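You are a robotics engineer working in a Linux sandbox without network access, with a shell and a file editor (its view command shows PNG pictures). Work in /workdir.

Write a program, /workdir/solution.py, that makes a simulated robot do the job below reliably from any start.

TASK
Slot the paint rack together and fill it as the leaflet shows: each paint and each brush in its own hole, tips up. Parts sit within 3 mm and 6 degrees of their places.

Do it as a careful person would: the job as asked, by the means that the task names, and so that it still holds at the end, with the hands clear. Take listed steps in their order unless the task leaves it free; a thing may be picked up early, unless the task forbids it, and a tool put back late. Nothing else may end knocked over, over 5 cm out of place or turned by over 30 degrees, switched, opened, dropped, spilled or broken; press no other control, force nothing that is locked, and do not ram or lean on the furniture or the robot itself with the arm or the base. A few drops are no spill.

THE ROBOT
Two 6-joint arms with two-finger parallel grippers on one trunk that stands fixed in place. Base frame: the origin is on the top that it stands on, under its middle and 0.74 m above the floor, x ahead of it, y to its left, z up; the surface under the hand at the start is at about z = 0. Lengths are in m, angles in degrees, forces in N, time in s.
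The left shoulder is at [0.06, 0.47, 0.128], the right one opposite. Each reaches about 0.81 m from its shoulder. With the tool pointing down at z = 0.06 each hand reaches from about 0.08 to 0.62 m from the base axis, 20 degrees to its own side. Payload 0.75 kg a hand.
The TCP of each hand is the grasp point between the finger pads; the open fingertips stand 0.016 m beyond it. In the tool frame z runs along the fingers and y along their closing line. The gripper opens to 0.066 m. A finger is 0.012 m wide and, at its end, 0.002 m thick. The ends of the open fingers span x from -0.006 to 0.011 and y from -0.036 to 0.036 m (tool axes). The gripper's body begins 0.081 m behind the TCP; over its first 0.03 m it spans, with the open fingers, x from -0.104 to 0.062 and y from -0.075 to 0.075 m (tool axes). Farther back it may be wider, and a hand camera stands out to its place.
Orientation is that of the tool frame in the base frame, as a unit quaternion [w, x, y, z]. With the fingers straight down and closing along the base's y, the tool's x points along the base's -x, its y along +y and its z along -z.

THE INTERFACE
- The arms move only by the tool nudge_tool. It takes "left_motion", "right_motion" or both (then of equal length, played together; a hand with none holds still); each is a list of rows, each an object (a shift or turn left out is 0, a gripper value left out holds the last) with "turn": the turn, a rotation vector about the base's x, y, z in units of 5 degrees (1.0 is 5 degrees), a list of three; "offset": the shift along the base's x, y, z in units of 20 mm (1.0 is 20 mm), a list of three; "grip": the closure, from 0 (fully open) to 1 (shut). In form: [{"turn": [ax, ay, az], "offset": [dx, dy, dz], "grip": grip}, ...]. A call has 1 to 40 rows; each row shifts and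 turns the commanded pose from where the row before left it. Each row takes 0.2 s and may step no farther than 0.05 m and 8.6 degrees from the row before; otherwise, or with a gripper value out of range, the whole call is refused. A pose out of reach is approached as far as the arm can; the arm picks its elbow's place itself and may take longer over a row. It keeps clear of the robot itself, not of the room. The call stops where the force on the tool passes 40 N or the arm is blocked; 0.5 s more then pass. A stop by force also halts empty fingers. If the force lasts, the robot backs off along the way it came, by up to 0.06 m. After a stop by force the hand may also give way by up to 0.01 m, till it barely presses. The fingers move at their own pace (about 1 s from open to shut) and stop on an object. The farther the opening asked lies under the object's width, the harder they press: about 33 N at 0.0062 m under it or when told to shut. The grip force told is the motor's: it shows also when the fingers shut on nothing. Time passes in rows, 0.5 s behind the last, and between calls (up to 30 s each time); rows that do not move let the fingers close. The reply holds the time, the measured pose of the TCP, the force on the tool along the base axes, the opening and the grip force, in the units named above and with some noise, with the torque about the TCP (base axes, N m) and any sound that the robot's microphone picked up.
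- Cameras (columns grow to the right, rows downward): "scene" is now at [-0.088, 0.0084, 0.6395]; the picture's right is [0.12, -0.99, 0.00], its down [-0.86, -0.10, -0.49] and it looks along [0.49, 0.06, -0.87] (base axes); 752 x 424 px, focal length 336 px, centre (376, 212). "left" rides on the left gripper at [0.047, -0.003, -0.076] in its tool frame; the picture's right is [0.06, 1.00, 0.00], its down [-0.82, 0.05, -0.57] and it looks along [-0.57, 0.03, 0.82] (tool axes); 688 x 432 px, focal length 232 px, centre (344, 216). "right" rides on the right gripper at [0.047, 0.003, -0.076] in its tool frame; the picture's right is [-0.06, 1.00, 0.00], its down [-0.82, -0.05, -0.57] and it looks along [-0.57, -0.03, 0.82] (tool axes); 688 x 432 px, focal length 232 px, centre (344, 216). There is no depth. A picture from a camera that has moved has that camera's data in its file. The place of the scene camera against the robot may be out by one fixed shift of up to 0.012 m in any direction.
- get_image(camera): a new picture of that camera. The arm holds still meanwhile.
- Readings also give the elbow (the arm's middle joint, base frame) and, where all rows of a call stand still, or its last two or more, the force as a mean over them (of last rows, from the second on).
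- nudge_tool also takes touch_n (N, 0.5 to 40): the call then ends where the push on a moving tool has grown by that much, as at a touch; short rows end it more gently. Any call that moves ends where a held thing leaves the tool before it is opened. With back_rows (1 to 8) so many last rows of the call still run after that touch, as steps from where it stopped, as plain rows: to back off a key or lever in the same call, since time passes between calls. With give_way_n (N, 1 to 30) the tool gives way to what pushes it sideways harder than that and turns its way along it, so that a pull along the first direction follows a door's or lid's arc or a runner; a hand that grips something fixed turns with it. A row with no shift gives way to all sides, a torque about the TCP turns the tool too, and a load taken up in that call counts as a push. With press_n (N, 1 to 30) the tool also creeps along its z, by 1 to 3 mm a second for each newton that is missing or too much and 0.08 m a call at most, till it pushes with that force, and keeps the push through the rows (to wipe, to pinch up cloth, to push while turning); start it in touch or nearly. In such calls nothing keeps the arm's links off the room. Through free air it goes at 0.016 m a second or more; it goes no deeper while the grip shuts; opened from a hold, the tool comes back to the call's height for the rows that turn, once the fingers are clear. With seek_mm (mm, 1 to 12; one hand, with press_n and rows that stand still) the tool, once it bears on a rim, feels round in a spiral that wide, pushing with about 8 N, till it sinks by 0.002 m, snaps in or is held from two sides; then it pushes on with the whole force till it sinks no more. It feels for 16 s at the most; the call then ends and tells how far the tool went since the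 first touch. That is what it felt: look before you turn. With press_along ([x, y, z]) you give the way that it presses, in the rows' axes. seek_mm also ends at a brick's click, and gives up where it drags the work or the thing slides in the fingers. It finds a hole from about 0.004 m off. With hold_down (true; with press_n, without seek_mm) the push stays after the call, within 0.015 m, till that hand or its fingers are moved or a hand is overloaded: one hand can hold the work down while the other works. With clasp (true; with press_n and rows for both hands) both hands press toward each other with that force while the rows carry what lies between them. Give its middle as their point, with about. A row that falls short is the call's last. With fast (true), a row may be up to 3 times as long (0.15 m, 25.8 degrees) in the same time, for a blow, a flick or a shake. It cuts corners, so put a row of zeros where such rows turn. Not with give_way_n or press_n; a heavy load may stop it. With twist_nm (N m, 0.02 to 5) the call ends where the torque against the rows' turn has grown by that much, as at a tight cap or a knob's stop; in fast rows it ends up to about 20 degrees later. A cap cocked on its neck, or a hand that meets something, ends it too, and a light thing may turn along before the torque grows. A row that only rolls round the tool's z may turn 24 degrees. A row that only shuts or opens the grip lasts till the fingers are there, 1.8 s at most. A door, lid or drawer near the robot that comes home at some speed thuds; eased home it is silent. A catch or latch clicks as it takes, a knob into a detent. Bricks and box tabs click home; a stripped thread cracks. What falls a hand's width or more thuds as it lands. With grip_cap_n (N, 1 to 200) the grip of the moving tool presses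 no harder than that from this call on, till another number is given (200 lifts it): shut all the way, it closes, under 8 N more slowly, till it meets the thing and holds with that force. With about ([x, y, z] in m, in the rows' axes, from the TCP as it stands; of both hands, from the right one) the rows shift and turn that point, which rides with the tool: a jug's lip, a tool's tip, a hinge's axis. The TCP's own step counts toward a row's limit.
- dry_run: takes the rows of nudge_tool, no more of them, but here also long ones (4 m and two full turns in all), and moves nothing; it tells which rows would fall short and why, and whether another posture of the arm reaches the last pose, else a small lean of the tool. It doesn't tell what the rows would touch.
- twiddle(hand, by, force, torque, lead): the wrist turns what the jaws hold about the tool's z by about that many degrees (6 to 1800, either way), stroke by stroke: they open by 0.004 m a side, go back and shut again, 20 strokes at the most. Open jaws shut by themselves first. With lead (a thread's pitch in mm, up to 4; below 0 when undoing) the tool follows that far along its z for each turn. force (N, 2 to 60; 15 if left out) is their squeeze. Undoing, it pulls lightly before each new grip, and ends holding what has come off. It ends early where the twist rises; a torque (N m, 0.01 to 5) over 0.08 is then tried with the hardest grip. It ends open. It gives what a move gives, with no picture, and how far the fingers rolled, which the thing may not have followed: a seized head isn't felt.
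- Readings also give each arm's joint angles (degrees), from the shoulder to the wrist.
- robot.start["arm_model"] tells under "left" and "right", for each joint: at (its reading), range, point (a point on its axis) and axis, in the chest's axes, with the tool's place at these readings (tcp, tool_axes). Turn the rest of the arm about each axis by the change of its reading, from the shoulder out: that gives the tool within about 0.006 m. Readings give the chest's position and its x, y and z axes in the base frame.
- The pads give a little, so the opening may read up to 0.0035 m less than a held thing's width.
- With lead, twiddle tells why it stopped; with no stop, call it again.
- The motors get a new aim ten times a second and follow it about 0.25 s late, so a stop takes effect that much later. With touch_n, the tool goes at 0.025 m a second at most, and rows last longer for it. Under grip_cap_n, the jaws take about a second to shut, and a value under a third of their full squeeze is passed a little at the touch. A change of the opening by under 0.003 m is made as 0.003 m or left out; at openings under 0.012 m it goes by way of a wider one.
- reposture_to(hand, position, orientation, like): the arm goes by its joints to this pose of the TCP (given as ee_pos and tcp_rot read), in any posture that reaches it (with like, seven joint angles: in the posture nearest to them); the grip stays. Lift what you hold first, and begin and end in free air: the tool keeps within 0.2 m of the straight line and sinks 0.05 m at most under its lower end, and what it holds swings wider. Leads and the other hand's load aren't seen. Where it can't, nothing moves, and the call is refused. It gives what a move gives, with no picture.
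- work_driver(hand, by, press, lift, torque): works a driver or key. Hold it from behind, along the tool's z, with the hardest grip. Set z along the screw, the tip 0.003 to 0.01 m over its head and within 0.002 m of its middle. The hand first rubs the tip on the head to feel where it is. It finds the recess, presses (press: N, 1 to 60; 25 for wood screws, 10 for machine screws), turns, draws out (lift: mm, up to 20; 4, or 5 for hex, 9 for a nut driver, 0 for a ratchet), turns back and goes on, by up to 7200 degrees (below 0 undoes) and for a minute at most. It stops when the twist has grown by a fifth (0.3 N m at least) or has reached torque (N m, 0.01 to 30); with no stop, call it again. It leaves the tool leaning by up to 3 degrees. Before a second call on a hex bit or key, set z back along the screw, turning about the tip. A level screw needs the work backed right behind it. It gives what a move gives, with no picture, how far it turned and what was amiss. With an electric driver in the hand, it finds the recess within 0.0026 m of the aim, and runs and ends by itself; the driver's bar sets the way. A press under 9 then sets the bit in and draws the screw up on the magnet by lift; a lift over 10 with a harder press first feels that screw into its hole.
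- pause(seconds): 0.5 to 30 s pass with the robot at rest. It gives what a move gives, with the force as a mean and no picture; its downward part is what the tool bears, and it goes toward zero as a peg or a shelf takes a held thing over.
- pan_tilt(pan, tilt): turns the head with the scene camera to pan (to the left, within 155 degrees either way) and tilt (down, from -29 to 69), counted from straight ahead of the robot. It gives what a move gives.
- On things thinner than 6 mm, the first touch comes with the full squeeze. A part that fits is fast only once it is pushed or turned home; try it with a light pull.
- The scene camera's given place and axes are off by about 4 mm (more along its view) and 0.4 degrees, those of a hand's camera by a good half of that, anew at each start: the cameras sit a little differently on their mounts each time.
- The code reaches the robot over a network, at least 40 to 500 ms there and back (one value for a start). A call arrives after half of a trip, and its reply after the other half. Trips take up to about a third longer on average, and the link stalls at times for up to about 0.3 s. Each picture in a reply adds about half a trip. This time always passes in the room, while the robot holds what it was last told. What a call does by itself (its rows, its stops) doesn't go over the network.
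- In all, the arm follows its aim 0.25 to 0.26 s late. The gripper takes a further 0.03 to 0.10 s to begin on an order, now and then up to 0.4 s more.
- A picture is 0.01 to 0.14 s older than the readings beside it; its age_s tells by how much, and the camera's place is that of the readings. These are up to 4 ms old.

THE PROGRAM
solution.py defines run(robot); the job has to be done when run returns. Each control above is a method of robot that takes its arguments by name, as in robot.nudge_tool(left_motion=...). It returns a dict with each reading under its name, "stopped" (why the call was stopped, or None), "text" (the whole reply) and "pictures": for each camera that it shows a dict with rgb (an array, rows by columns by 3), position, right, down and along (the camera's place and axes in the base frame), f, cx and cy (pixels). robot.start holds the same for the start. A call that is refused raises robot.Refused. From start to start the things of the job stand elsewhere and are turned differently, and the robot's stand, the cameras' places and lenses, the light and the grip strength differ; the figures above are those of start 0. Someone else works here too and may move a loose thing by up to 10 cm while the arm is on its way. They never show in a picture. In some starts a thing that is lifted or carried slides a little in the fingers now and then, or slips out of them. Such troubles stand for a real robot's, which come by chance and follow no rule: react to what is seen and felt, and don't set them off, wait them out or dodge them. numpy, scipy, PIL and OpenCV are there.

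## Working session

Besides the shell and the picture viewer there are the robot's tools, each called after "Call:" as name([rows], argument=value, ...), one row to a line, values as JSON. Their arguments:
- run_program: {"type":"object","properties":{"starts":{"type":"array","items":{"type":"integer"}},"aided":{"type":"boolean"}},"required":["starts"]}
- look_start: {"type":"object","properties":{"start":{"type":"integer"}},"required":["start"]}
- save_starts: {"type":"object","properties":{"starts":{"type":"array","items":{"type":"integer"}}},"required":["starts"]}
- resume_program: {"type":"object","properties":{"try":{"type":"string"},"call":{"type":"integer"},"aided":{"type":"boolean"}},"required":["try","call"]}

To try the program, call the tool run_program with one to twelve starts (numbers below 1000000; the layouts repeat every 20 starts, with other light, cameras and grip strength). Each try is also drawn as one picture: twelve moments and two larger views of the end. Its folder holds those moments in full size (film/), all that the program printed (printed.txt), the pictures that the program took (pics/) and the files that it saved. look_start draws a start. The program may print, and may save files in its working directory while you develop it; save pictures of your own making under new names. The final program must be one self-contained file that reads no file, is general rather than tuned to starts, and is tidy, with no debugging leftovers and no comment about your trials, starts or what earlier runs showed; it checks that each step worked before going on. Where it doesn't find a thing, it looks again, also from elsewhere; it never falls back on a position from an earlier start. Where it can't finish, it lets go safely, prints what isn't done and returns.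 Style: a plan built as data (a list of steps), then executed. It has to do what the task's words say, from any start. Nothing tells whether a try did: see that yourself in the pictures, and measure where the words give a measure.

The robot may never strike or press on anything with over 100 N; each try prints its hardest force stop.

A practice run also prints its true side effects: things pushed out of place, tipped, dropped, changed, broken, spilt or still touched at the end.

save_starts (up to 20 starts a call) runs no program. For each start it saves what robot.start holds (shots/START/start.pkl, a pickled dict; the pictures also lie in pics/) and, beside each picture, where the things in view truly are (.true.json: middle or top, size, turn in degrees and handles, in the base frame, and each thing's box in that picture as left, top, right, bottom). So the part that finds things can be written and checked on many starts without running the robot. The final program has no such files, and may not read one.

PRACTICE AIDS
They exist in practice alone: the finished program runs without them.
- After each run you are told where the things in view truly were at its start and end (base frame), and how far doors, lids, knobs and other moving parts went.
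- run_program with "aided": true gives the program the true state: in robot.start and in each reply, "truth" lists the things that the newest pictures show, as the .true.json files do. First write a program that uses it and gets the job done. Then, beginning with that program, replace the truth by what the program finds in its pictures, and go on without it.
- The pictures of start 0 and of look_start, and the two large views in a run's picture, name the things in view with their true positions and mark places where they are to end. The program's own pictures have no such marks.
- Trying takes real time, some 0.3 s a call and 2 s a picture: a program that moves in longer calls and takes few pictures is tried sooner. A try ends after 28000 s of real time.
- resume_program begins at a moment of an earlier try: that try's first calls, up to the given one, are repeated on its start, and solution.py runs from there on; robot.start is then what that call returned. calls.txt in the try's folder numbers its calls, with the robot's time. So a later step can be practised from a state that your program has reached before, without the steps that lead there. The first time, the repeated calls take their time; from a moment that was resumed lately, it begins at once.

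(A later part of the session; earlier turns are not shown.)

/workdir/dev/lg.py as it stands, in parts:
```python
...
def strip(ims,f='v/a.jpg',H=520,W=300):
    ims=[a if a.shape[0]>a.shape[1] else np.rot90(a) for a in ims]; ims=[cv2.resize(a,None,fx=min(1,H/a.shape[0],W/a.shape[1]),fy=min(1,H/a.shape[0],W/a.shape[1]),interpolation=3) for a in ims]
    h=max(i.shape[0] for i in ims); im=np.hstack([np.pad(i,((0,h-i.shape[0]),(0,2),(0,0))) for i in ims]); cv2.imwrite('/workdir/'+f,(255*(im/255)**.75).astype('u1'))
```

```bash
cd /workdir && cat src/75_lookout.py src/80_grasp.py src/85_route.py; cat dev/x_full.py dev/lg.py brief.sh
```

```text
# ------------------------------------------------------------------------------------------------
# Keeping track of where everything is
# ------------------------------------------------------------------------------------------------

# The left hand's tour, mirrored for the right: x, y, z (m), yaw, pitch, roll (degrees).
TOUR = [(0.29, 0.16, 0.24, -45, 15, 10), (0.2, 0.16, 0.22, 10, 10, 0), (0.18, 0.17, 0.22, -130, -10, -15),
        (0.24, 0.28, 0.22, -185, 0, 0), (0.33, 0.32, 0.22, -100, -20, 10), (0.44, 0.38, 0.24, 0, 0, 0),
        (0.36, 0.34, 0.25, 50, -20, 0)]


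class Lookout(Rig):
    def __init__(self, robot, parts):
        super().__init__(robot)
        self.base, self.holder = Thing("base", BASE), Thing("holder", HOLDER)
        self.leaflet, self.brush_stand = Thing("leaflet", LEAFLET, "white"), Thing("brush stand", BRUSH_STAND)
        self.things = [self.leaflet, self.base, self.holder, self.brush_stand]
        self.things += sorted(parts, key=lambda part: part.shape is not BACK_PANEL)
        self.off_the_mat, self.bare_mat = [], None

    def tour(self, arm):
        views, mirror = [], -arm.sign
        for x, y, z, *angles in TOUR:
            joints = arm.joints_for(shift(x, mirror * y, z) @ pointing(*np.multiply(angles, (mirror, 1, mirror)) * DEG))
            if self.gaps(arm, joints, FULL_OPENING, self.surroundings(arm)) > TRAVEL_GAP:
                self.travel(arm, joints, FULL_OPENING)
                views += self.look(arm)
        self.park(arm)
        return views

    def overview(self):
        for arm in self.arms:
            self.park(arm)
        return self.look(*self.arms, None)

    def first_survey(self):
        """Calibrates the arms and finds the room's bounds and all things, from above all that stands there."""
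        self.robot.pan_tilt(pan=0, tilt=60)
        self.walls += [block("unseen", (-1, -0.38, 0), (1, 0.38, 0.15)), block("unseen", (0.47, -0.26, 0), (1, 0.26, 0.27))]
        for arm in self.arms:
            self.anchor(arm)
        views = self.look(*self.arms)
        self.park(self.arms[1])
        views += self.tour(self.arms[0]) + self.tour(self.arms[1]) + self.overview()
        self.find_bounds(views)
        self.identify(views)

    def find_bounds(self, views):
        self.bare_mat = colour_map(views, "mat", 0) > 0.3
        near, far = MAP_X[self.bare_mat.mean(1) > 0.15][[0, -1]]
        right, left = MAP_Y[self.bare_mat.mean(0) > 0.15][[0, -1]]
        self.walls = [block("wall", (-2, left, -1), (2, 2, 2)), block("wall", (far, -2, -1), (2, 2, 2)),
                      block("next table", (-2, -2, -1), (2, right - 0.04, 0.3))]
        self.off_the_mat = [block("edge", (-2, -2, -1), (near, 2, 0.1)), block("edge", (-2, -2, -1), (2, right, 0.1))]

    def homes(self, thing):
        """The poses in which the thing would stand in the holder or the brush stand."""
        if thing.shape in (SIDE_PANEL, BACK_PANEL) and self.holder.pose is not None:
            turn = 90 * DEG * (thing.shape is SIDE_PANEL)
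            return [self.holder.pose @ on_table(0, y * MM, turn, 5 * MM) for y in (-42, 0, 42)]
        if thing.shape is BRUSH and self.brush_stand.pose is not None:
            return [self.brush_stand.pose @ shift(y=y * MM) for y in (-26, 26)]
        return []

    def identify(self, views):
        """Searches the views for all things whose place is not known."""
        missing = self.missing()
        for thing in missing:
            others = self.solids() + self.trunk + self.walls + self.off_the_mat
            thing.pose = search(thing, self.homes(thing), views, others)
        for shape in {thing.shape for thing in missing} & {BOTTLE, BRUSH}:
            sort_by_colour([thing for thing in missing if thing.shape is shape], views, self.solids())

    def missing(self):
        return [thing for thing in self.things if thing.pose is None]

    def review(self, views):
        """Forgets the place of each thing that the views show to be gone, and returns those things."""
        held, gone = [arm.held for arm in self.arms], []
        for thing in self.things:
            if thing.pose is not None and thing not in held:
                found = refine(thing, views, self.solids([thing]))
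                if found.edges > 40 and found.match < least_match(thing) - 0.1:
                    gone.append(thing)
                elif found.match > 0.7 and apart(thing.pose, found.pose)[0] > 4 * MM:
                    thing.pose = found.pose
        for thing in gone:
            thing.pose = None
        return gone

    def take_stock(self, *needed):
        """Looks over the table, and looks again from all round for what is not where it was."""
        views = self.overview()
        if self.review(views) or any(thing.pose is None for thing in needed):
            for arm in self.arms:
                views += [] if arm.held else self.tour(arm)
            self.review(views)
            self.identify(views)
        for thing in needed:
            if thing.pose is None:
                raise Setback(f"the {thing.name} is nowhere to be seen")

    def measure(self, thing, views):
        """Measures a resting thing from close by."""
        found = refine(thing, views, self.solids([thing]))
        if found.match > least_match(thing) - 0.1:
            thing.pose = found.pose
        elif found.edges > 25:
            thing.pose = None
            raise Setback(f"the {thing.name} is not where it was")

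    def go_and_see(self, arm, things, solids):
        for joints in self.viewpoints(arm, things, solids)[:3]:
            if self.find_way(arm, joints, FULL_OPENING) is not None:
                return self.travel(arm, joints, FULL_OPENING)
        raise Setback("there is no place to see it from")


# ------------------------------------------------------------------------------------------------
# Grasps
# ------------------------------------------------------------------------------------------------

APPROACH = 55 * MM
LIFT = 55 * MM
OPEN_TO_LEAVE = 8 * MM


@dataclass(eq=False)
class Grasp:
    tool: np.ndarray  # the tool's pose in the thing's frame
    width: float
    opening: float    # of the fingers as they come
    cost: float = 0.0


def grasps(width, spots, yaws, leans, cost=0.0, sides=(UPRIGHT,), play=14):
    """Grasps with the fingertips at the spots (mm), from above or from other sides."""
    return [Grasp(pose(np.multiply(spot, MM)) @ side @ pointing(yaw * DEG, lean * DEG) @ pose(-FINGERTIPS),
                  width * MM, (width + play) * MM, cost + abs(lean) / 30)
            for spot, side, yaw, lean in itertools.product(spots, sides, yaws, sorted({*leans, *np.negative(leans)}))]


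ACROSS, ALONG, ALL_ROUND = (0, 180), (90, 270), range(0, 360, 30)
FRONT_AND_BACK, LEFT_AND_RIGHT = (spin(axis, np.array([90, -90]) * DEG) for axis in (0, 1))
PLATE_GRASPS = (grasps(14, [(0, 0, 3)], ALONG, (0, 8, 16, 24), play=16)
                + grasps(44, [(0, 0, 3)], ACROSS, (0, 15, 30), 1)
                + grasps(44, [(-60, 0, 4), (60, 0, 4)], ACROSS, (0, 20, 40), 2))
GRASPS = {
    RISER: (grasps(40, [(0, 0, 16)], ACROSS, (0, 15, 30, 45))
            + grasps(40, [(-35, 0, 16), (35, 0, 16)], ACROSS, (0, 25, 50), 2)),
    SIDE_PANEL: (grasps(6, [(0, 6, 50)], ALONG, (0, 10, 20, 30, 40, 50))
                 + grasps(6, [(0, 30, 52), (0, -22, 27)], ALONG, (0, 15, 30, 45, 60), 0.7)
                 + grasps(48.6, [(0, -31, 24.3)], ALONG, (0, 20, 40), 1, LEFT_AND_RIGHT)),
    BACK_PANEL: (grasps(6, [(0, 0, 72)], ACROSS, (0, 10, 20, 30, 40))
                 + grasps(6, [(-35, 0, 78), (35, 0, 78)], ACROSS, (0, 25, 45), 2)),
    UPPER_PLATE: PLATE_GRASPS,
    LOWER_PLATE: PLATE_GRASPS,
    BOTTLE: (grasps(16.8, [(0, 0, 60)], ALL_ROUND, (0, 15, 30, 45, 60))
             + grasps(24, [(0, 0, 30)], ALL_ROUND, (50, 90), 1)),
    BRUSH: (grasps(10.4, [(0, 0, 92)], ALL_ROUND, (0, 15, 30, 45, 60))
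            + grasps(7, [(0, 0, 56)], ALL_ROUND, (60, 100), 1)),
}


def awkwardness(joints):
    """Grows as the arm is stretched or folded, or its wrist straightened or rolled; endless out of reach."""
    elbow, roll, bend = np.moveaxis(joints[..., 2:5], -1, 0) / DEG
    strain = (np.maximum(55 - elbow, 0) / 15 + np.maximum(elbow - 135, 0) / 20
              + np.maximum(35 - bend, 0) / 10 + np.abs(roll) / 90)
    return np.where(Arm.within_range(joints), strain, np.inf)


def reaching(tool, rise):
    """The tool's poses as it comes to a grasp and as it goes up from there."""
    parts = np.linspace(0, 1, 4)[:, None] * Z
    return np.concatenate([tool[..., None, :, :] @ pose(-APPROACH * parts),
                           pose(rise * parts[1:]) @ tool[..., None, :, :]], -3)


def fit_together(first, second):
    """Whether two hands can hold a thing at once with these grasps, and come and go."""
    def hand(grasp):
        balls = np.vstack([hand_balls(grasp.opening), WRIST_BALLS])
        balls[:, 3] += 0.07 * length(balls[:, :3] - FINGERTIPS)
        return balls

    return all(clearance(carry_balls(reaching(moving.tool, 0)[:4], hand(moving)),
                         [cluster("hand", hand(still), still.tool)]).min() > 6 * MM
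               for moving, still in ((first, second), (second, first)))


# ------------------------------------------------------------------------------------------------
# Routes: which hand takes a thing and how, and whether it has to pass it to the other hand
# ------------------------------------------------------------------------------------------------

HAND_OVER_COST = 3
MEETINGS = np.array([shift(x, y, z) @ spin(2, yaw * DEG) @ spin(1, pitch * DEG) @ spin(0, roll * DEG)
                     for x, y, z, yaw, pitch, roll in itertools.product(
                         (0.2, 0.27, 0.34), (-0.08, 0, 0.08), (0.16, 0.22, 0.29),
                         (-25, 0, 25), (20, 0, -30, -60), (-25, 0, 25))])


@dataclass(eq=False)
class Hold:
    arm: Arm
    grasp: Grasp
    end: np.ndarray = None  # the pose that it brings the thing to


class Planner(Lookout):
    def __init__(self, robot, parts):
        super().__init__(robot, parts)
        self.failed_grasps = []

    def grasp_cost(self, thing, grasp):
        """A grasp costs more if one like it has failed on this thing."""
        return 0.01 + grasp.cost + sum(
            2 + 2 * (failed is grasp) for tried, failed in self.failed_grasps if tried is thing
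            and failed.width == grasp.width and length(carry(failed.tool - grasp.tool, FINGERTIPS)) < 5 * MM)

    def crowding(self, arm, tool, rise, opening, thing):
        """What it costs that the arm comes near other things at this grasp."""
        solids = self.solids([thing]) + self.trunk + [self.table.at(shift(z=-4 * MM))]
        postures = arm.joints_for(reaching(tool, rise))
        gap = min(self.gaps(arm, postures, opening, solids).min(),
                  self.gaps(arm, postures, opening, self.walls).min() - 5 * MM)
        return np.inf if gap < 1 * MM else max(0, 1 - gap / (12 * MM)) ** 2 * 2

    def meeting(self, thing, giver, taker):
        """A pose in the air at which the thing can go from one hold to the other, or None."""
        if not fit_together(giver.grasp, taker.grasp):
            return None
        left, right = sorted((giver, taker), key=lambda hold: hold.arm.sign)
        tools = np.array([left.grasp.tool, right.grasp.tool])
        leftward = unit(tools[1, :3, 2] - tools[0, :3, 2])
        ahead = unit(np.cross(tools[:, :3, 2].sum(0) + 0.01 * tools[0, :3, 0], leftward))
        between = pose(carry(tools, FINGERTIPS).mean(0), np.c_[ahead, leftward, np.cross(ahead, leftward)])
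        places = MEETINGS @ inverse(between)
        postures = np.array([hold.arm.joints_for(reaching(places @ hold.grasp.tool, 0)[:, [0, 3]])
                             for hold in (left, right)])
        costs = awkwardness(postures).sum((0, 2)) + 8 * places[:, 2, 3] - 2 * places[:, 2, 2]
        best = np.argsort(costs)[:min(80, np.isfinite(costs).sum())]
        solids = self.solids([thing]) + self.trunk + self.walls + [self.table]
        for index in best:
            if clearance(carry_balls(places[index], thing.shape.balls), solids) > 25 * MM and all(
                    self.gaps(hold.arm, joints, hold.grasp.opening, solids).min() > 25 * MM
                    for hold, joints in zip((left, right), postures[:, index])):
                return places[index]
        return None

    def route(self, thing, ends, rise):
        """The holds that bring the thing from where it is down into one of the end poses, or None."""
        holder = self.holding(thing)
        holds = [Hold(arm, grasp) for arm in self.arms for grasp in GRASPS[thing.shape]
                 if clearance(carry_balls(grasp.tool, PALM), [thing.at(UPRIGHT)]) > 4 * MM]
        if holder:
            holds.append(Hold(holder, Grasp(inverse(holder.in_hand), holder.opening, holder.opening + OPEN_TO_LEAVE)))
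        tools, signs = np.array([hold.grasp.tool for hold in holds]), np.array([hold.arm.sign for hold in holds])
        own_costs = np.array([self.grasp_cost(thing, hold.grasp) for hold in holds])
        start, goal, known, reached = len(holds), len(holds) + 1, {}, {}

        def strain(frames, height):
            costs = np.zeros((len(holds), len(frames)))
            for arm in self.arms:
                own = signs == arm.sign
                costs[own] = awkwardness(arm.joints_for(reaching(frames @ tools[own, None], height))).mean(-1)
            return costs

        def best_end(index):
            hold, least = holds[index], np.inf
            for cost, end in sorted(zip(ending[index], ends), key=lambda option: option[0]):
                if cost < least:
                    tool = end @ hold.grasp.tool
                    key = (hold.arm.side, *np.round(tool[:3].ravel(), 3))
                    if key not in known:
                        known[key] = self.crowding(hold.arm, tool, rise, hold.grasp.width + OPEN_TO_LEAVE, thing)
                    if cost + known[key] < least:
                        least, reached[index, goal] = cost + known[key], end
            return least

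        def surcharge(first, second):
            if first == start:
                arm, grasp = holds[second].arm, holds[second].grasp
                return 0 if holder else self.crowding(arm, thing.pose @ grasp.tool, LIFT, grasp.opening, thing)
            if second == goal:
                return best_end(first) - ending[first].min()
            reached[first, second] = self.meeting(thing, holds[first], holds[second])
            return np.inf if reached[first, second] is None else 0

        ending, likeness = strain(ends, rise), tools[:, :3, 2] @ tools[:, :3, 2].T
        costs = np.full((goal + 1, goal + 1), np.inf)
        costs[:start, :start] = np.where((signs[:, None] != signs) & (likeness < 0.8),
                                         HAND_OVER_COST + 2 * np.maximum(likeness, 0) + own_costs, np.inf)
        costs[:start, goal] = ending.min(1) + own_costs / 4
        if holder:
            costs[start, start - 1] = 1
        else:
            costs[start, :start] = strain(thing.pose[None], LIFT)[:, 0] / 2 + own_costs
        way = cheapest_way(costs, start, goal, surcharge, 3000)
        return way and [Hold(holds[i].arm, holds[i].grasp, reached[i, j]) for i, j in zip(way[1:], way[2:])]


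import pickle,time,traceback
np.set_printoptions(suppress=True,linewidth=200,legacy='1.25',precision=1)
def show(T): return np.round(np.r_[T[:3,3]*1000,Rotation.from_matrix(T[:3,:3]).as_euler('xyz')/DEG],1)
class Spy:
    def __init__(s,r): s.r=r; s.start=r.start; s.Refused=r.Refused; s.truth={}; s.note(r.start); s.last=None; s.n=0; s.t=0; s.trace=[]
    def note(s,rep):
        for t in rep.get('truth') or []: s.truth[(t['name'],tuple(t['centre']) if 'side' in t['name'] else 0)]=t
    def __getattr__(s,k):
        def f(**kw):
            s.n+=1; rep=getattr(s.r,k)(**kw); s.note(rep); s.last=rep; s.t=rep.get('time',s.t)
            s.trace.append((s.n,k,kw,{a:b for a,b in rep.items() if a!='pictures'}))
            x=[l for l in rep['text'].split('\n') if not l.startswith(('left_','right_','chest','head','time','left joints','right joints'))]
            if x and k!='get_image': print('  !!',s.n,x,rep['left_width'],rep['right_width'])
            return rep
        return f
LOG=[]; W=[]
_fit=fit
def fit(t,views,others,pivot,spread):
    f=_fit(t,views,others,pivot,spread)
    if not W[0].quiet>1: print('   . fit' if W[0].quiet else '  fit',t.name,[v.id for v in views],difference(t.pose,f.pose)/UNITS,round(f.match,2),int(f.edges))
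    return f
_fw=fit_widely
def fit_widely(t,views,*a):
    q=W[0].quiet; W[0].quiet=2; f=_fw(t,views,*a); W[0].quiet=q; k='side' if 'side' in t.name else t.name.split()[0]
    c=[x['centre'] for v in views for x in LOG[v.id]['truth'] or [] if k in x['name']]; e=min([carry(f.pose,np.mean(t.shape.bounds,0))-x for x in c],key=length,default=np.zeros(3))/MM
    if q<2: print('  fitw',t.name,[v.id for v in views],difference(t.pose,f.pose)/UNITS,round(f.match,2),int(f.edges),'err',e)
    return f
_Worker=Worker
class Worker(_Worker):
    seat=None; quiet=0
    def __init__(s,r,*a): W.append(s); _Worker.__init__(s,Spy(r),*a)
    def view_from(s,a):
        v=_Worker.view_from(s,a); v.id=len(LOG); v.cam=a.side if a else 'scene'
        LOG.append(dict({k:x for k,x in v.__dict__.items() if k not in('colours','layers')},things=[(t.name,t.pose) for t in s.solids()],truth=s.robot.last.get('truth'),call=s.robot.n,tools=[x.tool for x in s.arms])); return v
    def lower(s,a,seat,*e):
        n=s.robot.n; s.seat=seat
        try: r=_Worker.lower(s,a,seat,*e)
        finally: s.seat=None
        print(' lower',r,n,s.robot.n-n,show(inverse(seat)@a.held.pose),'tips',carry(inverse(a.in_hand),FINGERTIPS)/MM,a.opening); return r
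    def send(s,a,*k,**kw):
        r=_Worker.send(s,a,*k,**kw)
        if s.seat is not None: print('   .',s.robot.n,show(inverse(s.seat)@a.held.pose),s.robot.last[a.side+'_wrist_force'])
        return r
    def get_hold(s,t,H):
        print(' route',s.robot.n,'>'.join(f"{h.arm.side[0]}{np.round(carry(h.grasp.tool,FINGERTIPS)/MM).astype(int).tolist()}w{h.grasp.width*1000:.0f}l{np.arccos(-h.grasp.tool[2,2].clip(-1,1))/DEG:.0f}".replace(' ','') for h in H)); return _Worker.get_hold(s,t,H)
    def close_on(s,t,h):
        n=s.robot.n
        try: _Worker.close_on(s,t,h)
        finally: print('  closed',n,s.robot.n-n,show(inverse(t.pose@h.grasp.tool)@h.arm.tool),h.arm.opening)
    def review(s,V):
        s.quiet=1
        try: g=_Worker.review(s,V)
        finally: s.quiet=0
        if g: print('GONE',[t.name for t in g],[v.id for v in V])
        return g
    def identify(s,V):
        M=s.missing(); pickle.dump(([LOG[v.id] for v in V],list(s.robot.truth.values())),open(f'survey{s.robot.n}.pkl','wb')); s.quiet=2; t0=time.process_time(); _Worker.identify(s,V)
        print('FOUND',s.robot.n,round(time.process_time()-t0),'; '.join(t.name+(' NONE' if t.pose is None else f" {show(t.pose) if len(M)<5 else ''}{refine(t,V,s.solids([t])).match:.2f}") for t in M)); s.quiet=0
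    def carry_out(s,p):
        print('STEP',p.name,s.robot.n,round(s.robot.t),round(time.time()-T0)); return _Worker.carry_out(s,p)
_run=run; T0=time.time()
def run(robot):
    try: _run(robot)
    except Exception: print(traceback.format_exc())
    print('END',W[0].robot.n,round(time.time()-T0),round(time.process_time()))
    pickle.dump(LOG,open('log.pkl','wb')); pickle.dump(W[0].robot.trace,open('trace.pkl','wb')); print('\n'*3000)
import sys; sys.path.insert(0,'/workdir')
from dev.vt import *
import glob,types
np.set_printoptions(precision=1)
SH={p.name:(p.shape,p.colour) for p in PLAN}; SH.update({'base':(BASE,'wood'),'holder':(HOLDER,'wood'),'leaflet':(LEAFLET,'white'),'brush stand':(BRUSH_STAND,'wood')})
def files(L,d):
    F={c:sorted(glob.glob(f'{d}/pics/*{c}.png'),key=lambda x:(len(x),x))[1:] for c in('left','right','scene')}
    for l in L:
        if F[l['cam']]: l['file']=F[l['cam']].pop(0)
    return L
def log(r): d=glob.glob(f'/workdir/runs/{r}*')[0]; return files(pickle.load(open(d+'/log.pkl','rb')),d)
def things(l): return {n:Thing(n,*SH[n],p) for n,p in l['things']}
def truth(l,k): return [t for t in l['truth'] or [] if k in t['name']]
def pic(l,name,sc=4,over=True,T=None):
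    D=things(l); t=D.pop(name); v=load(l)
    if T is not None: t=t.at(T)
    a=draw(v,[t],list(D.values()),sc=sc,mask=False,crop=False) if over else cv2.resize(v.rgb[:,:,::-1],None,fx=sc,fy=sc,interpolation=cv2.INTER_CUBIC)
    lo,hi=t.shape.bounds; P=(v.pixels(carry(t.pose,np.array(list(itertools.product(*zip(lo,hi))))))+.5)*sc
    lo=np.clip(P.min(0)-20,0,v.size*sc-40).astype(int); hi=np.clip(P.max(0)+20,40,v.size*sc).astype(int); return a[lo[1]:hi[1],lo[0]:hi[0]]
def strip(ims,f='v/a.jpg',H=520,W=300):
    ims=[a if a.shape[0]>a.shape[1] else np.rot90(a) for a in ims]; ims=[cv2.resize(a,None,fx=min(1,H/a.shape[0],W/a.shape[1]),fy=min(1,H/a.shape[0],W/a.shape[1]),interpolation=3) for a in ims]
    h=max(i.shape[0] for i in ims); im=np.hstack([np.pad(i,((0,h-i.shape[0]),(0,2),(0,0))) for i in ims]); cv2.imwrite('/workdir/'+f,(255*(im/255)**.75).astype('u1'))
#!/bin/bash
for d in $(ls -d /workdir/runs/${1}*); do echo "== $(basename $d)"; grep -v -e '^$' -e '^   \.' -e '^  fit' -e '^  closed' $d/printed.txt | cut -c1-${2:-200}; done
```

```bash
cd /workdir && sed -i "s/'left joints','right joints'))/'left joints','right joints','stops so far'))/" dev/x_full.py && for s in 21 28 30; do ./brief.sh 019_start$s | grep -v 'stops so far'; done
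```

```text
== 019_start21
FOUND 55 17 leaflet 0.98; base 0.99; holder 0.95; brush stand 0.98; back panel 0.71; riser 0.99; right side panel 0.62; left side panel 0.60; lower plate 0.95; upper plate 0.98; black paint 0.85; grey
STEP riser 55 100 100
 route 59 r[0,0,16]w40l0
 lower True 76 15 [-0.2 -0.2  0.1  0.1 -0.   0.1] tips [-0.6  0.1 16.3] 0.0397
STEP right side panel 97 180 147
 route 105 l[0,6,50]w6l0
 lower True 123 18 [ 1.2 -0.   0.4  0.1 -0.2 -0.1] tips [ 0.2  4.7 47.5] 0.0048
STEP left side panel 147 265 195
 route 155 l[0,6,50]w6l0
 lower True 181 18 [ 0.6  0.4  0.3  0.3 -0.3 -0.2] tips [ 0.1  5.4 50.1] 0.0048
STEP back panel 205 359 247
 route 213 l[0,0,72]w6l0
 lower True 230 28 [-1.1 -0.3  0.1  0.1  0.1 -0.1] tips [ 0.4  0.1 69.9] 0.0054
STEP lower plate 264 451 304
 route 272 r[0,0,3]w14l0
 lower True 294 13 [-1.   0.3 -0.6 -0.1  0.3  0. ] tips [ 0.3 -0.6  2.2] 0.0129
lower plate: it does not sit in its place
STEP upper plate 314 540 362
 route 322 r[0,0,3]w14l0
upper plate: the base is not where it was
STEP upper plate 339 600 393
FOUND 371 2 base [163.3  34.9  -0.2   0.1  -0.3 -74.1]0.58
 route 371 r[0,0,2]w13l0
upper plate: the base is not where it was
STEP upper plate 378 696 461
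FOUND 411 2 base [163.1  34.8   0.1   0.1  -0.5 -74. ]0.60
 route 411 r[0,0,2]w13l0
upper plate: the base is not where it was
END 418 530 44
== 019_start28
FOUND 55 16 leaflet 0.96; base 0.99; holder 0.96; brush stand 0.98; back panel 0.78; riser 0.99; right side panel 0.52; left side panel 0.45; lower plate 0.97; upper plate 0.98; black paint 0.85; grey
STEP riser 55 94 89
 route 59 r[0,0,16]w40l0
riser: it can't be made out in the fingers
STEP riser 76 151 122
 route 85 r[0,0,15]w40l0
riser: it can't be made out in the fingers
STEP riser 91 190 151
 route 99 r[0,0,15]w40l0
riser: it can't be made out in the fingers
END 105 179 24
== 019_start30
FOUND 55 14 leaflet 0.96; base 0.99; holder 0.97; brush stand 0.98; back panel 0.80; riser 0.99; right side panel 0.65; left side panel 0.60; lower plate 0.98; upper plate 1.00; black paint 0.89; grey
STEP riser 55 104 91
 route 59 r[0,0,16]w40l0
 lower True 78 16 [-0.3  0.1 -0.5  0.2  0.   0.3] tips [ 0.3 -0.1 15.6] 0.0396
STEP right side panel 100 194 142
 route 108 l[0,6,50]w6l40>r[0,30,52]w6l30
right side panel: it can't be made out in the fingers
STEP left side panel 124 255 174
 route 133 l[0,6,50]w5l40
 lower True 144 20 [ 1.6  0.2 -0.1 -0.3  0.2  0.3] tips [ 0.1  5.6 53.1] 0.0047
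STEP right side panel 170 331 221
 route 179 l[0,6,50]w6l40>r[0,-22,27]w6l30
right side panel: it can't be made out in the fingers
STEP right side panel 197 404 258
 route 206 l[0,6,50]w5l40>r[0,-22,27]w6l30
right side panel: it can't be made out in the fingers
END 214 288 28
```

```bash
cd /workdir && grep -v -e '^$' -e '^   \.' runs/019_start28/printed.txt | cut -c1-160 | head -30; grep -v -e '^$' -e '^   \.' runs/019_start30/printed.txt | cut -c1-160 | sed -n '12,50p';  grep -v -e '^$' -e '^   \.' runs/019_start21/printed.txt | cut -c1-160 | tail -42
```

```text
FOUND 55 16 leaflet 0.96; base 0.99; holder 0.96; brush stand 0.98; back panel 0.78; riser 0.99; right side panel 0.52; left side panel 0.45; lower plate 0.97; 
STEP riser 55 94 89
 route 59 r[0,0,16]w40l0
  fit riser [21] [-0.1  0.   0.   0.   0.  -0. ] 0.96 133
  closed 62 7 [-0.6 -0.4  0.6 -0.   0.3 -0.5] 0.0395
  fit base [23, 22] [-0.   0.3 -0.2 -0.2  0.1 -0. ] 0.89 372
  fitw riser [22, 23] [-4.   0.9  3.4  2.3 10.8  3.4] 0.2 253 err [ 2.5 -3.5  3.8]
riser: it can't be made out in the fingers
STEP riser 76 151 122
 route 85 r[0,0,15]w40l0
  fit base [28, 27] [-0.3 -0.1 -0.1 -0.1  0.1  0.1] 0.88 366
  fitw riser [27, 28] [ 5.2  1.3 -2.1 -0.8  1.6  0.3] 0.22 272 err [ 3.5 -0.6 -1.5]
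riser: it can't be made out in the fingers
STEP riser 91 190 151
 route 99 r[0,0,15]w40l0
  fit base [33, 32] [ 0.4 -0.1  0.1 -0.   0.  -0.1] 0.89 369
  fitw riser [32, 33] [ 4.   0.2  0.8 -0.4  3.4  0.8] 0.18 265 err [ 2.4 -1.6  1.9]
riser: it can't be made out in the fingers
END 105 179 24
  fitw riser [26, 27] [-0.1 -0.1  0.1 -0.1  0.2  0. ] 0.79 305 err [ 4.5  1.1 -0.5]
STEP right side panel 100 194 142
 route 108 l[0,6,50]w6l40>r[0,30,52]w6l30
  fit right side panel [31] [-0.1 -0.1 -0.   0.1  0.2 -0.2] 0.53 45
  closed 111 4 [ 0.  -0.2  0.1  0.4 -0.1  0.2] 0.0047
  fitw right side panel [32, 33, 34] [-0.   0.5 -0.3  0.4  0.4  0.1] 0.38 170 err [3.2 1.1 0.4]
right side panel: it can't be made out in the fingers
STEP left side panel 124 255 174
 route 133 l[0,6,50]w5l40
  fit base [38, 39] [-0.2 -0.1  0.1 -0.   0.1 -0. ] 0.78 397
  fitw right side panel [38, 39] [ 0.3  0.2 -3.  -0.2  0.3  0.3] 0.88 176 err [3.6 1.4 1.4]
  fit base [40, 41] [-0.1 -0.1  0.  -0.   0.1  0.1] 0.83 381
  fitw right side panel [40, 41] [ 0.3  0.1 -0.3  0.1 -0.4 -0. ] 0.84 150 err [4.  1.2 0.8]
 lower True 144 20 [ 1.6  0.2 -0.1 -0.3  0.2  0.3] tips [ 0.1  5.6 53.1] 0.0047
  fit base [42, 43] [ 0.5 -0.6 -0.1 -0.   0.   0.1] 0.85 437
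  fitw right side panel [42, 43] [ 0.1  1.2  0.6 -0.3 -0.1 -0.3] 0.74 188 err [4.4 0.5 0.9]
STEP right side panel 170 331 221
 route 179 l[0,6,50]w6l40>r[0,-22,27]w6l30
  fit left side panel [47] [ 0.4 -0.2 -0.  -0.  -0.2 -0.1] 0.31 45
  closed 182 5 [ 0.2  0.1  0.   0.1  0.2 -0.2] 0.0047
  fitw left side panel [48, 49, 50] [-0.7 -0.8  0.   0.2  0.4  0.3] 0.36 164 err [3.5 0.  0.1]
right side panel: it can't be made out in the fingers
STEP right side panel 197 404 258
 route 206 l[0,6,50]w5l40>r[0,-22,27]w6l30
  fitw left side panel [54, 55, 56] [-0.6 -0.6 -0.1  0.4  0.4  0.3] 0.4 166 err [3.4 0.1 0.3]
right side panel: it can't be made out in the fingers
END 214 288 28
  fit base [46, 47] [ 0.1  0.4 -0.   0.   0.  -0. ] 0.76 621
  fitw left side panel [46, 47] [-0.2 -0.3  0.1  0.1 -0.   0.1] 0.8 186 err [-2.7  5.1  1. ]
STEP back panel 205 359 247
 route 213 l[0,0,72]w6l0
  fit back panel [51] [-0.2  0.1 -0.   0.1 -0.2  0. ] 0.79 55
  closed 216 3 [ 0.6 -1.   1.2 -0.  -0.1 -0.2] 0.0054
  fit base [52, 53] [-0.2 -0.2 -0.  -0.  -0.1 -0. ] 0.83 528
  fitw back panel [52, 53] [-0.6  0.   0.9 -0.1 -0.2  0. ] 0.9 316 err [-2.2  4.8 -0.3]
  fit base [54, 55] [ 0. -0. -0.  0. -0. -0.] 0.83 566
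  fitw back panel [54, 55] [ 0.2 -0.1 -0.   0.1 -0.2  0.2] 0.93 315 err [-2.8  4.7  0.2]
 lower True 230 28 [-1.1 -0.3  0.1  0.1  0.1 -0.1] tips [ 0.4  0.1 69.9] 0.0054
  fit base [56, 57] [ 0.3 -0.1 -0.  -0.  -0.   0. ] 0.8 461
  fitw back panel [56, 57] [ 0.3  0.8  1.   0.5 -0.5  0.1] 0.76 252 err [-2.4  5.6  1. ]
STEP lower plate 264 451 304
 route 272 r[0,0,3]w14l0
  fit lower plate [61] [ 0.3 -0.1 -0.1  0.3  1.4 -0.1] 0.98 248
  closed 275 7 [ 0.3  1.4  1.1  0.1  0.6 -0. ] 0.0133
  fit base [63, 62] [-0.  0.  0.  0.  0.  0.] 0.62 563
  fitw lower plate [62, 63] [-0.4  1.7 -0.3 -0.5  1.3  0.2] 0.9 484 err [-2.8  5.6  0.2]
  fit base [65, 64] [-0.1 -0.1  0.1  0.   0.   0.1] 0.69 521
  fitw lower plate [64, 65] [ 0.  -0.2 -0.   0.1 -0.   0. ] 0.88 436 err [-2.5  5.2 -0.6]
 lower True 294 13 [-1.   0.3 -0.6 -0.1  0.3  0. ] tips [ 0.3 -0.6  2.2] 0.0129
  fit base [67, 66] [-0.2  3.3 -0.1  0.1 -0.1 -0.8] 0.6 526
  fitw lower plate [66, 67] [ 0.2 -2.4 -1.6 -0.6  0.2 -0.3] 0.96 417 err [-2.   5.4 -0.2]
lower plate: it does not sit in its place
STEP upper plate 314 540 362
 route 322 r[0,0,3]w14l0
  fit upper plate [71] [ 0.   0.  -0.2  0.1  1.4 -0.1] 0.98 289
  closed 325 6 [ 0.3 -0.3  0.8 -0.1  0.1  0.3] 0.0133
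  fit base [73, 72] [-0.4  1.   0.  -0.   0.  -0.1] 0.38 446
upper plate: the base is not where it was
STEP upper plate 339 600 393
FOUND 371 2 base [163.3  34.9  -0.2   0.1  -0.3 -74.1]0.58
 route 371 r[0,0,2]w13l0
  fit base [85, 84] [-0.3  1.  -0.1  0.   0.  -0. ] 0.37 451
upper plate: the base is not where it was
STEP upper plate 378 696 461
FOUND 411 2 base [163.1  34.8   0.1   0.1  -0.5 -74. ]0.60
 route 411 r[0,0,2]w13l0
  fit base [97, 96] [-0.5  2.1  0.   0.   0.1 -0.1] 0.4 464
upper plate: the base is not where it was
END 418 530 44
```

```bash
cd /workdir && cat dev/vt.py dev/findtest.py dev/plantest.py sub.py build.py
```

```text
from dev.rect import *
import time
def mkview(l):
    balls=np.vstack([carry_balls(l['tool'][h],hand_balls(l['open'][h])) for h in l['tool']])
    v=View(l['pic'],cam(l),balls); v.rgb=l['pic']['rgb']; return v
def draw(v,things,others=[],sc=2,crop=True,mask=True):
    im=cv2.resize(v.rgb[:,:,::-1],None,fx=sc,fy=sc,interpolation=cv2.INTER_CUBIC); A=[]
    if mask:
        m=cv2.resize(np.isfinite(v.robot_distance).astype(np.uint8),None,fx=sc*COARSE,fy=sc*COARSE,interpolation=0)
        cv2.drawContours(im,cv2.findContours(m,cv2.RETR_LIST,1)[0],-1,(255,0,255),1)
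    for t in things:
        p,a,k=edges_of(t,v.eye); ok=v.shows(p)&~hidden(p,v.eye,things+others)
        for q,kk in zip((v.pixels(p[ok])+.5)*sc-.5,k[ok]):
            A.append(q); u,w=np.round(q).astype(int); im[w,u]=[(0,255,255),(0,0,255),(0,255,0)][kk]
            if sc>=2: cv2.circle(im,(u,w),1,[(0,255,255),(0,0,255),(0,255,0)][kk],-1)
    if crop and A:
        lo=np.maximum(np.min(A,0)-25,0).astype(int); hi=(np.max(A,0)+25).astype(int); im=im[lo[1]:hi[1],lo[0]:hi[0]]
    return im
def show(T): return np.round(np.r_[T[:3,3]*1000,Rotation.from_matrix(T[:3,:3]).as_euler('xyz')/DEG],2)
def residuals(thing,views):
    # mean outward miss (mm) per straight edge of the light faces
    out={}
    for v,t in zip(views,thing):
        p,a,k=edges_of(t,v.eye); ok=v.shows(p)&~hidden(p,v.eye,[t])&(k>0); p,a,k=p[ok],a[ok],k[ok]
        n=(a@v.camera[:3,:3])[:,:2]; sc=v.focus/((p-v.eye)@v.camera[:3,2])/length(n)
        s,pl=steps_across(v,v.pixels(p),unit(n),k,5); j=(s/(1+.02*pl**2)).argmax(1); m=pl[np.arange(len(p)),j]; g=s.max(1)>.3
        loc=carry(inverse(t.pose),p); R=t.shape.rims; ii=cdist(loc,R[:,0]).argmin(1); o=np.cross(R[ii,1],R[ii,2])
        m=m/sc/((o@t.pose[:3,:3].T)*a).sum(1)
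        for q,oo,mm in zip(loc[g],o[g],m[g]):
            ax=np.abs(oo).argmax()
            if abs(oo[ax])>.9999: out.setdefault(('xyz'[ax],round(q[ax]*1000,1)),[]).append((q[ax]+mm*oo[ax])*1000)
            else: out.setdefault(('round',round(q[0]*50)*20 if abs(abs(q[0])-.06)<.005 else 0),[]).append(mm*1000)
    print('; '.join(f"{k[0]}{k[1]}:{np.median(x):.2f}({len(x)})" for k,x in sorted(out.items())))
def load(d):
    v=View.__new__(View); v.__dict__.update(d); v.__dict__.pop('labels',0); v.rgb=d['rgb'] if 'rgb' in d else cv2.imread(d['file'])[:,:,::-1].copy(); v.colours=cv2.GaussianBlur(v.rgb.astype(np.float32),(0,0),.6); v.layers={}
    if v.robot_distance.shape[0]<60: v.robot_distance=v.robot_distance.repeat(2,0).repeat(2,1)
    return v
import sys; sys.path.insert(0,'/workdir')
from dev.lg import *
import glob,types
def lookout():
    r=types.SimpleNamespace(start=pickle.load(open('/workdir/shots/7/start.pkl','rb')))
    return Worker(r,[Thing(p.name,p.shape,p.colour) for p in PLAN])
if __name__=='__main__':
  for a in [d for x in sys.argv[1:] for d in sorted(glob.glob(f'/workdir/runs/{x}*'))]:
    L,T=pickle.load(open(sorted(glob.glob(f'{a}/survey*.pkl'),key=lambda x:(len(x),x))[0],'rb')); V=[load(l) for l in files(L,a)]; s=lookout(); t0=time.time(); s.find_bounds(V); s.identify(V); out=[]
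    for t in s.things:
        k='side' if 'side' in t.name else 'stand' if 'stand' in t.name else t.name.split()[0]; c=[x['centre'] for x in T if k in x['name']]
        if t.pose is None: out.append(f'{k} NONE'); continue
        e=min([length(carry(t.pose,np.mean(t.shape.bounds,0))-x) for x in c],default=-.001)*1000
        out.append(f"{k} {refine(t,V,s.solids([t])).match:.2f}"+(f' ERR{e:.0f}' if e>8 else ''))
    print(a[14:],round(time.time()-t0),'; '.join(out))
  tile([draw(V[i],s.solids(),sc=2,crop=False,mask=False)[:500,300:1200] for i in (-1,)],1)
import sys; sys.path.insert(0,'/workdir')
from dev.vt import *
import json,types
def world(n):
    r=types.SimpleNamespace(start=pickle.load(open(f'/workdir/shots/{n}/start.pkl','rb')))
    s=Worker(r,[Thing(p.name,p.shape,p.colour) for p in PLAN]); T={}
    for c in ['scene','left','right']:
        for t in json.load(open(f'/workdir/shots/{n}/pics/000_{c}.true.json'))['things']: T[(t['name'],tuple(t['centre']))]=t
    T=list(T.values()); br=[t for t in T if 'short' in t['name']]; sd=[t for t in T if 'side' in t['name']][0]
    T+=[dict(name='stand',centre=[*np.mean([b['centre'] for b in br],0)[:2],.02],yaw=br[0]['yaw']+90,tilt=0),dict(name='holder',centre=[*sd['centre'][:2],.0125],yaw=sd['yaw']+90,tilt=0),dict(name='leaflet',centre=[.58,0,.133],yaw=-91,tilt=0)]
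    for th in s.things:
        k='side' if 'side' in th.name else 'stand' if 'stand' in th.name else th.name.split()[0]
        t=[x for x in T if k in x['name']][0]; T.remove(t); c=np.array(t['centre'])
        if k=='base': c[2]=.006
        tl=spin(0,t['tilt']*DEG) if t['tilt']>10 else np.eye(4)
        th.pose=pose(c)@spin(2,t['yaw']*DEG)@tl@pose(-np.mean(th.shape.bounds,0))
    s.walls=[block("wall", (-2, 0.585, -1), (2, 2, 2)), block("wall", (0.69, -2, -1), (2, 2, 2))]
    for a in s.arms: a.joints=PARKED
    return s
def desc(h):
    z=h.grasp.tool[:3,2]; return f"{h.arm.side[0]}{np.round(carry(h.grasp.tool,FINGERTIPS)/MM).astype(int).tolist()}w{h.grasp.width*1000:.0f}l{np.arccos(-z[2].clip(-1,1))/DEG:.0f}".replace(' ','')
if __name__=='__main__':
  for n in map(int,sys.argv[1:]):
    s=world(n); out=[]; t0=time.time()
    for p in PLAN:
        t1=time.time()
        R=[(s.route(t,s.base.pose@p.seats,p.rise),t) for t in s.things if (t.shape,t.colour)==(p.shape,p.colour)]
        H,t=min(R,key=lambda r:len(r[0]) if r[0] else 99)
        if not H or len(H)>1 or H[0].grasp.cost>1.2: out.append(p.name.split()[0]+':'+('NONE' if not H else '>'.join(map(desc,H)))+(f'({time.time()-t1:.0f}s)' if time.time()-t1>3 else ''))
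        s.things.remove(t); s.base.riders+=(t.at(p.seats[0]),)
    print(n,round(time.time()-t0),' '.join(out),flush=True)
import glob
def sub(f,*pairs):
    f=(glob.glob('/workdir/src/'+f+'*')+glob.glob('/workdir/dev/'+f+'*'))[0]; s=open(f).read()
    for a,b in pairs:
        if isinstance(a,tuple):
            i=s.index(a[0]); j=s.index(a[1],i+1) if a[1] else len(s); s=s[:i]+b+s[j:]
        else:
            assert a in s,(f,a); s=s.replace(a,b)
    open(f,'w').write(s)
import glob,sys
s=''.join(open(f).read() for f in sorted(glob.glob('/workdir/src/*.py')))
open('/workdir/dev/core.py','w').write(s)
for x in sys.argv[1:]: s+='\n\n'+open(f'/workdir/dev/{x}.py').read()
open('/workdir/solution.py','w').write(s.rstrip('\n')+'\n')
print(len(s.splitlines()),'lines')
```

```bash
cd /workdir && cat > /tmp/a.py <<'E'
from dev.lg import *
L=log('019_start28'); M=log('019_start30'); N=log('019_start21')
ims=[pic(L[22],'riser',3,False),pic(L[23],'riser',3,False),pic(L[22],'riser',3),pic(L[23],'riser',3)]
strip(ims)
ims=[pic(M[i],'right side panel',4,o) for i in (32,33,34) for o in (0,1)]
strip(ims,'v/b.jpg',H=400,W=220)
E
PYTHONPATH=. python3 /tmp/a.py
```

```text
Traceback (most recent call last):
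  File "/tmp/a.py", line 1, in <module>
    from dev.lg import *
  File "/workdir/dev/lg.py", line 2, in <module>
    from dev.vt import *
  File "/workdir/dev/vt.py", line 1, in <module>
    from dev.rect import *
  File "/workdir/dev/rect.py", line 2, in <module>
    from core import *
  File "/workdir/dev/core.py", line 13, in <module>
    import cv2
ModuleNotFoundError: No module named 'cv2'
```

View /workdir/v/a.jpg

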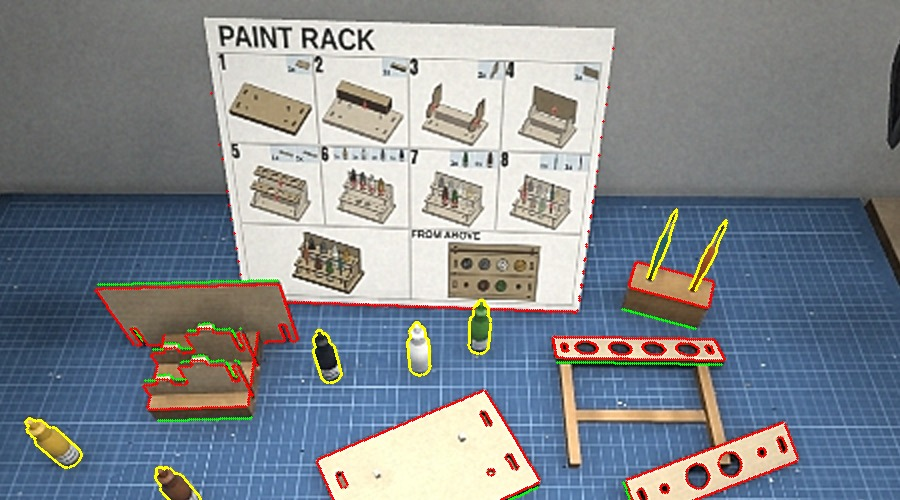

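View /workdir/v/b.jpg

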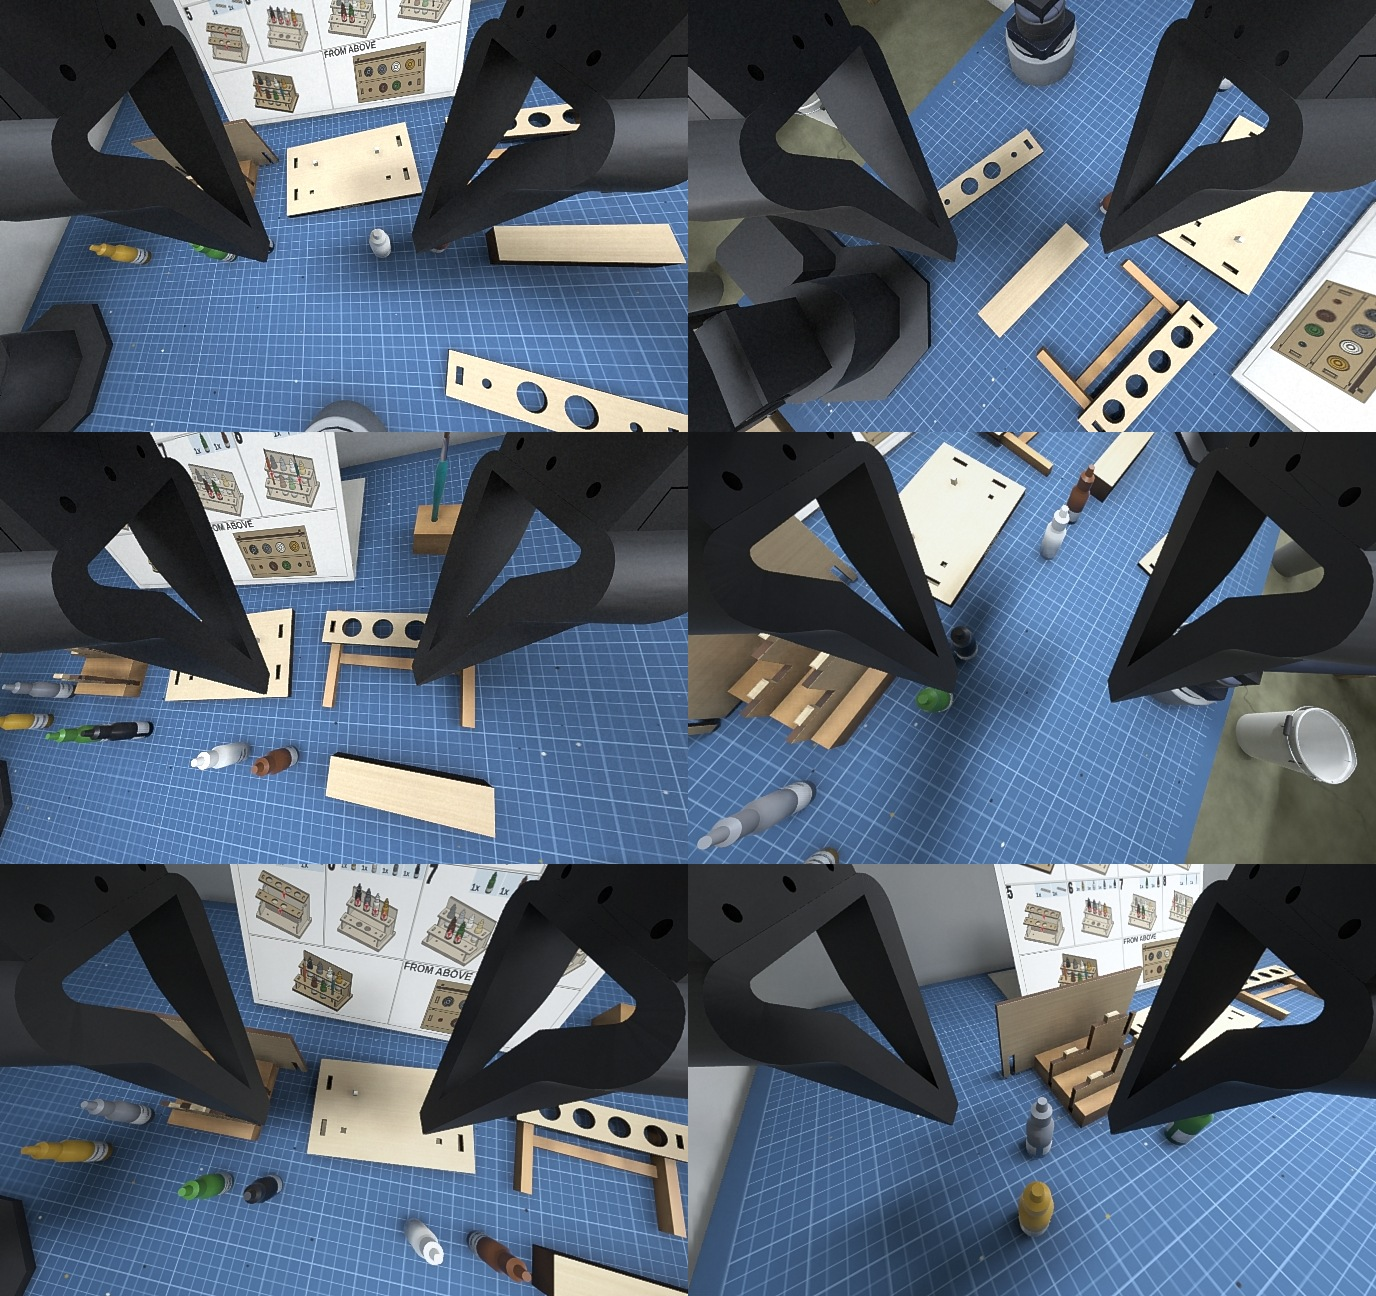

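```bash
cd /workdir && python3 - < /tmp/a.py && python3 -c "
import cv2,numpy as np
a=cv2.imread('v/a.jpg');b=cv2.imread('v/b.jpg');w=max(a.shape[1],b.shape[1])
cv2.imwrite('v/a.jpg',np.vstack([np.pad(x,((0,0),(0,w-x.shape[1]),(0,0))) for x in (a,b)]))"
```

```text
(no output)
```

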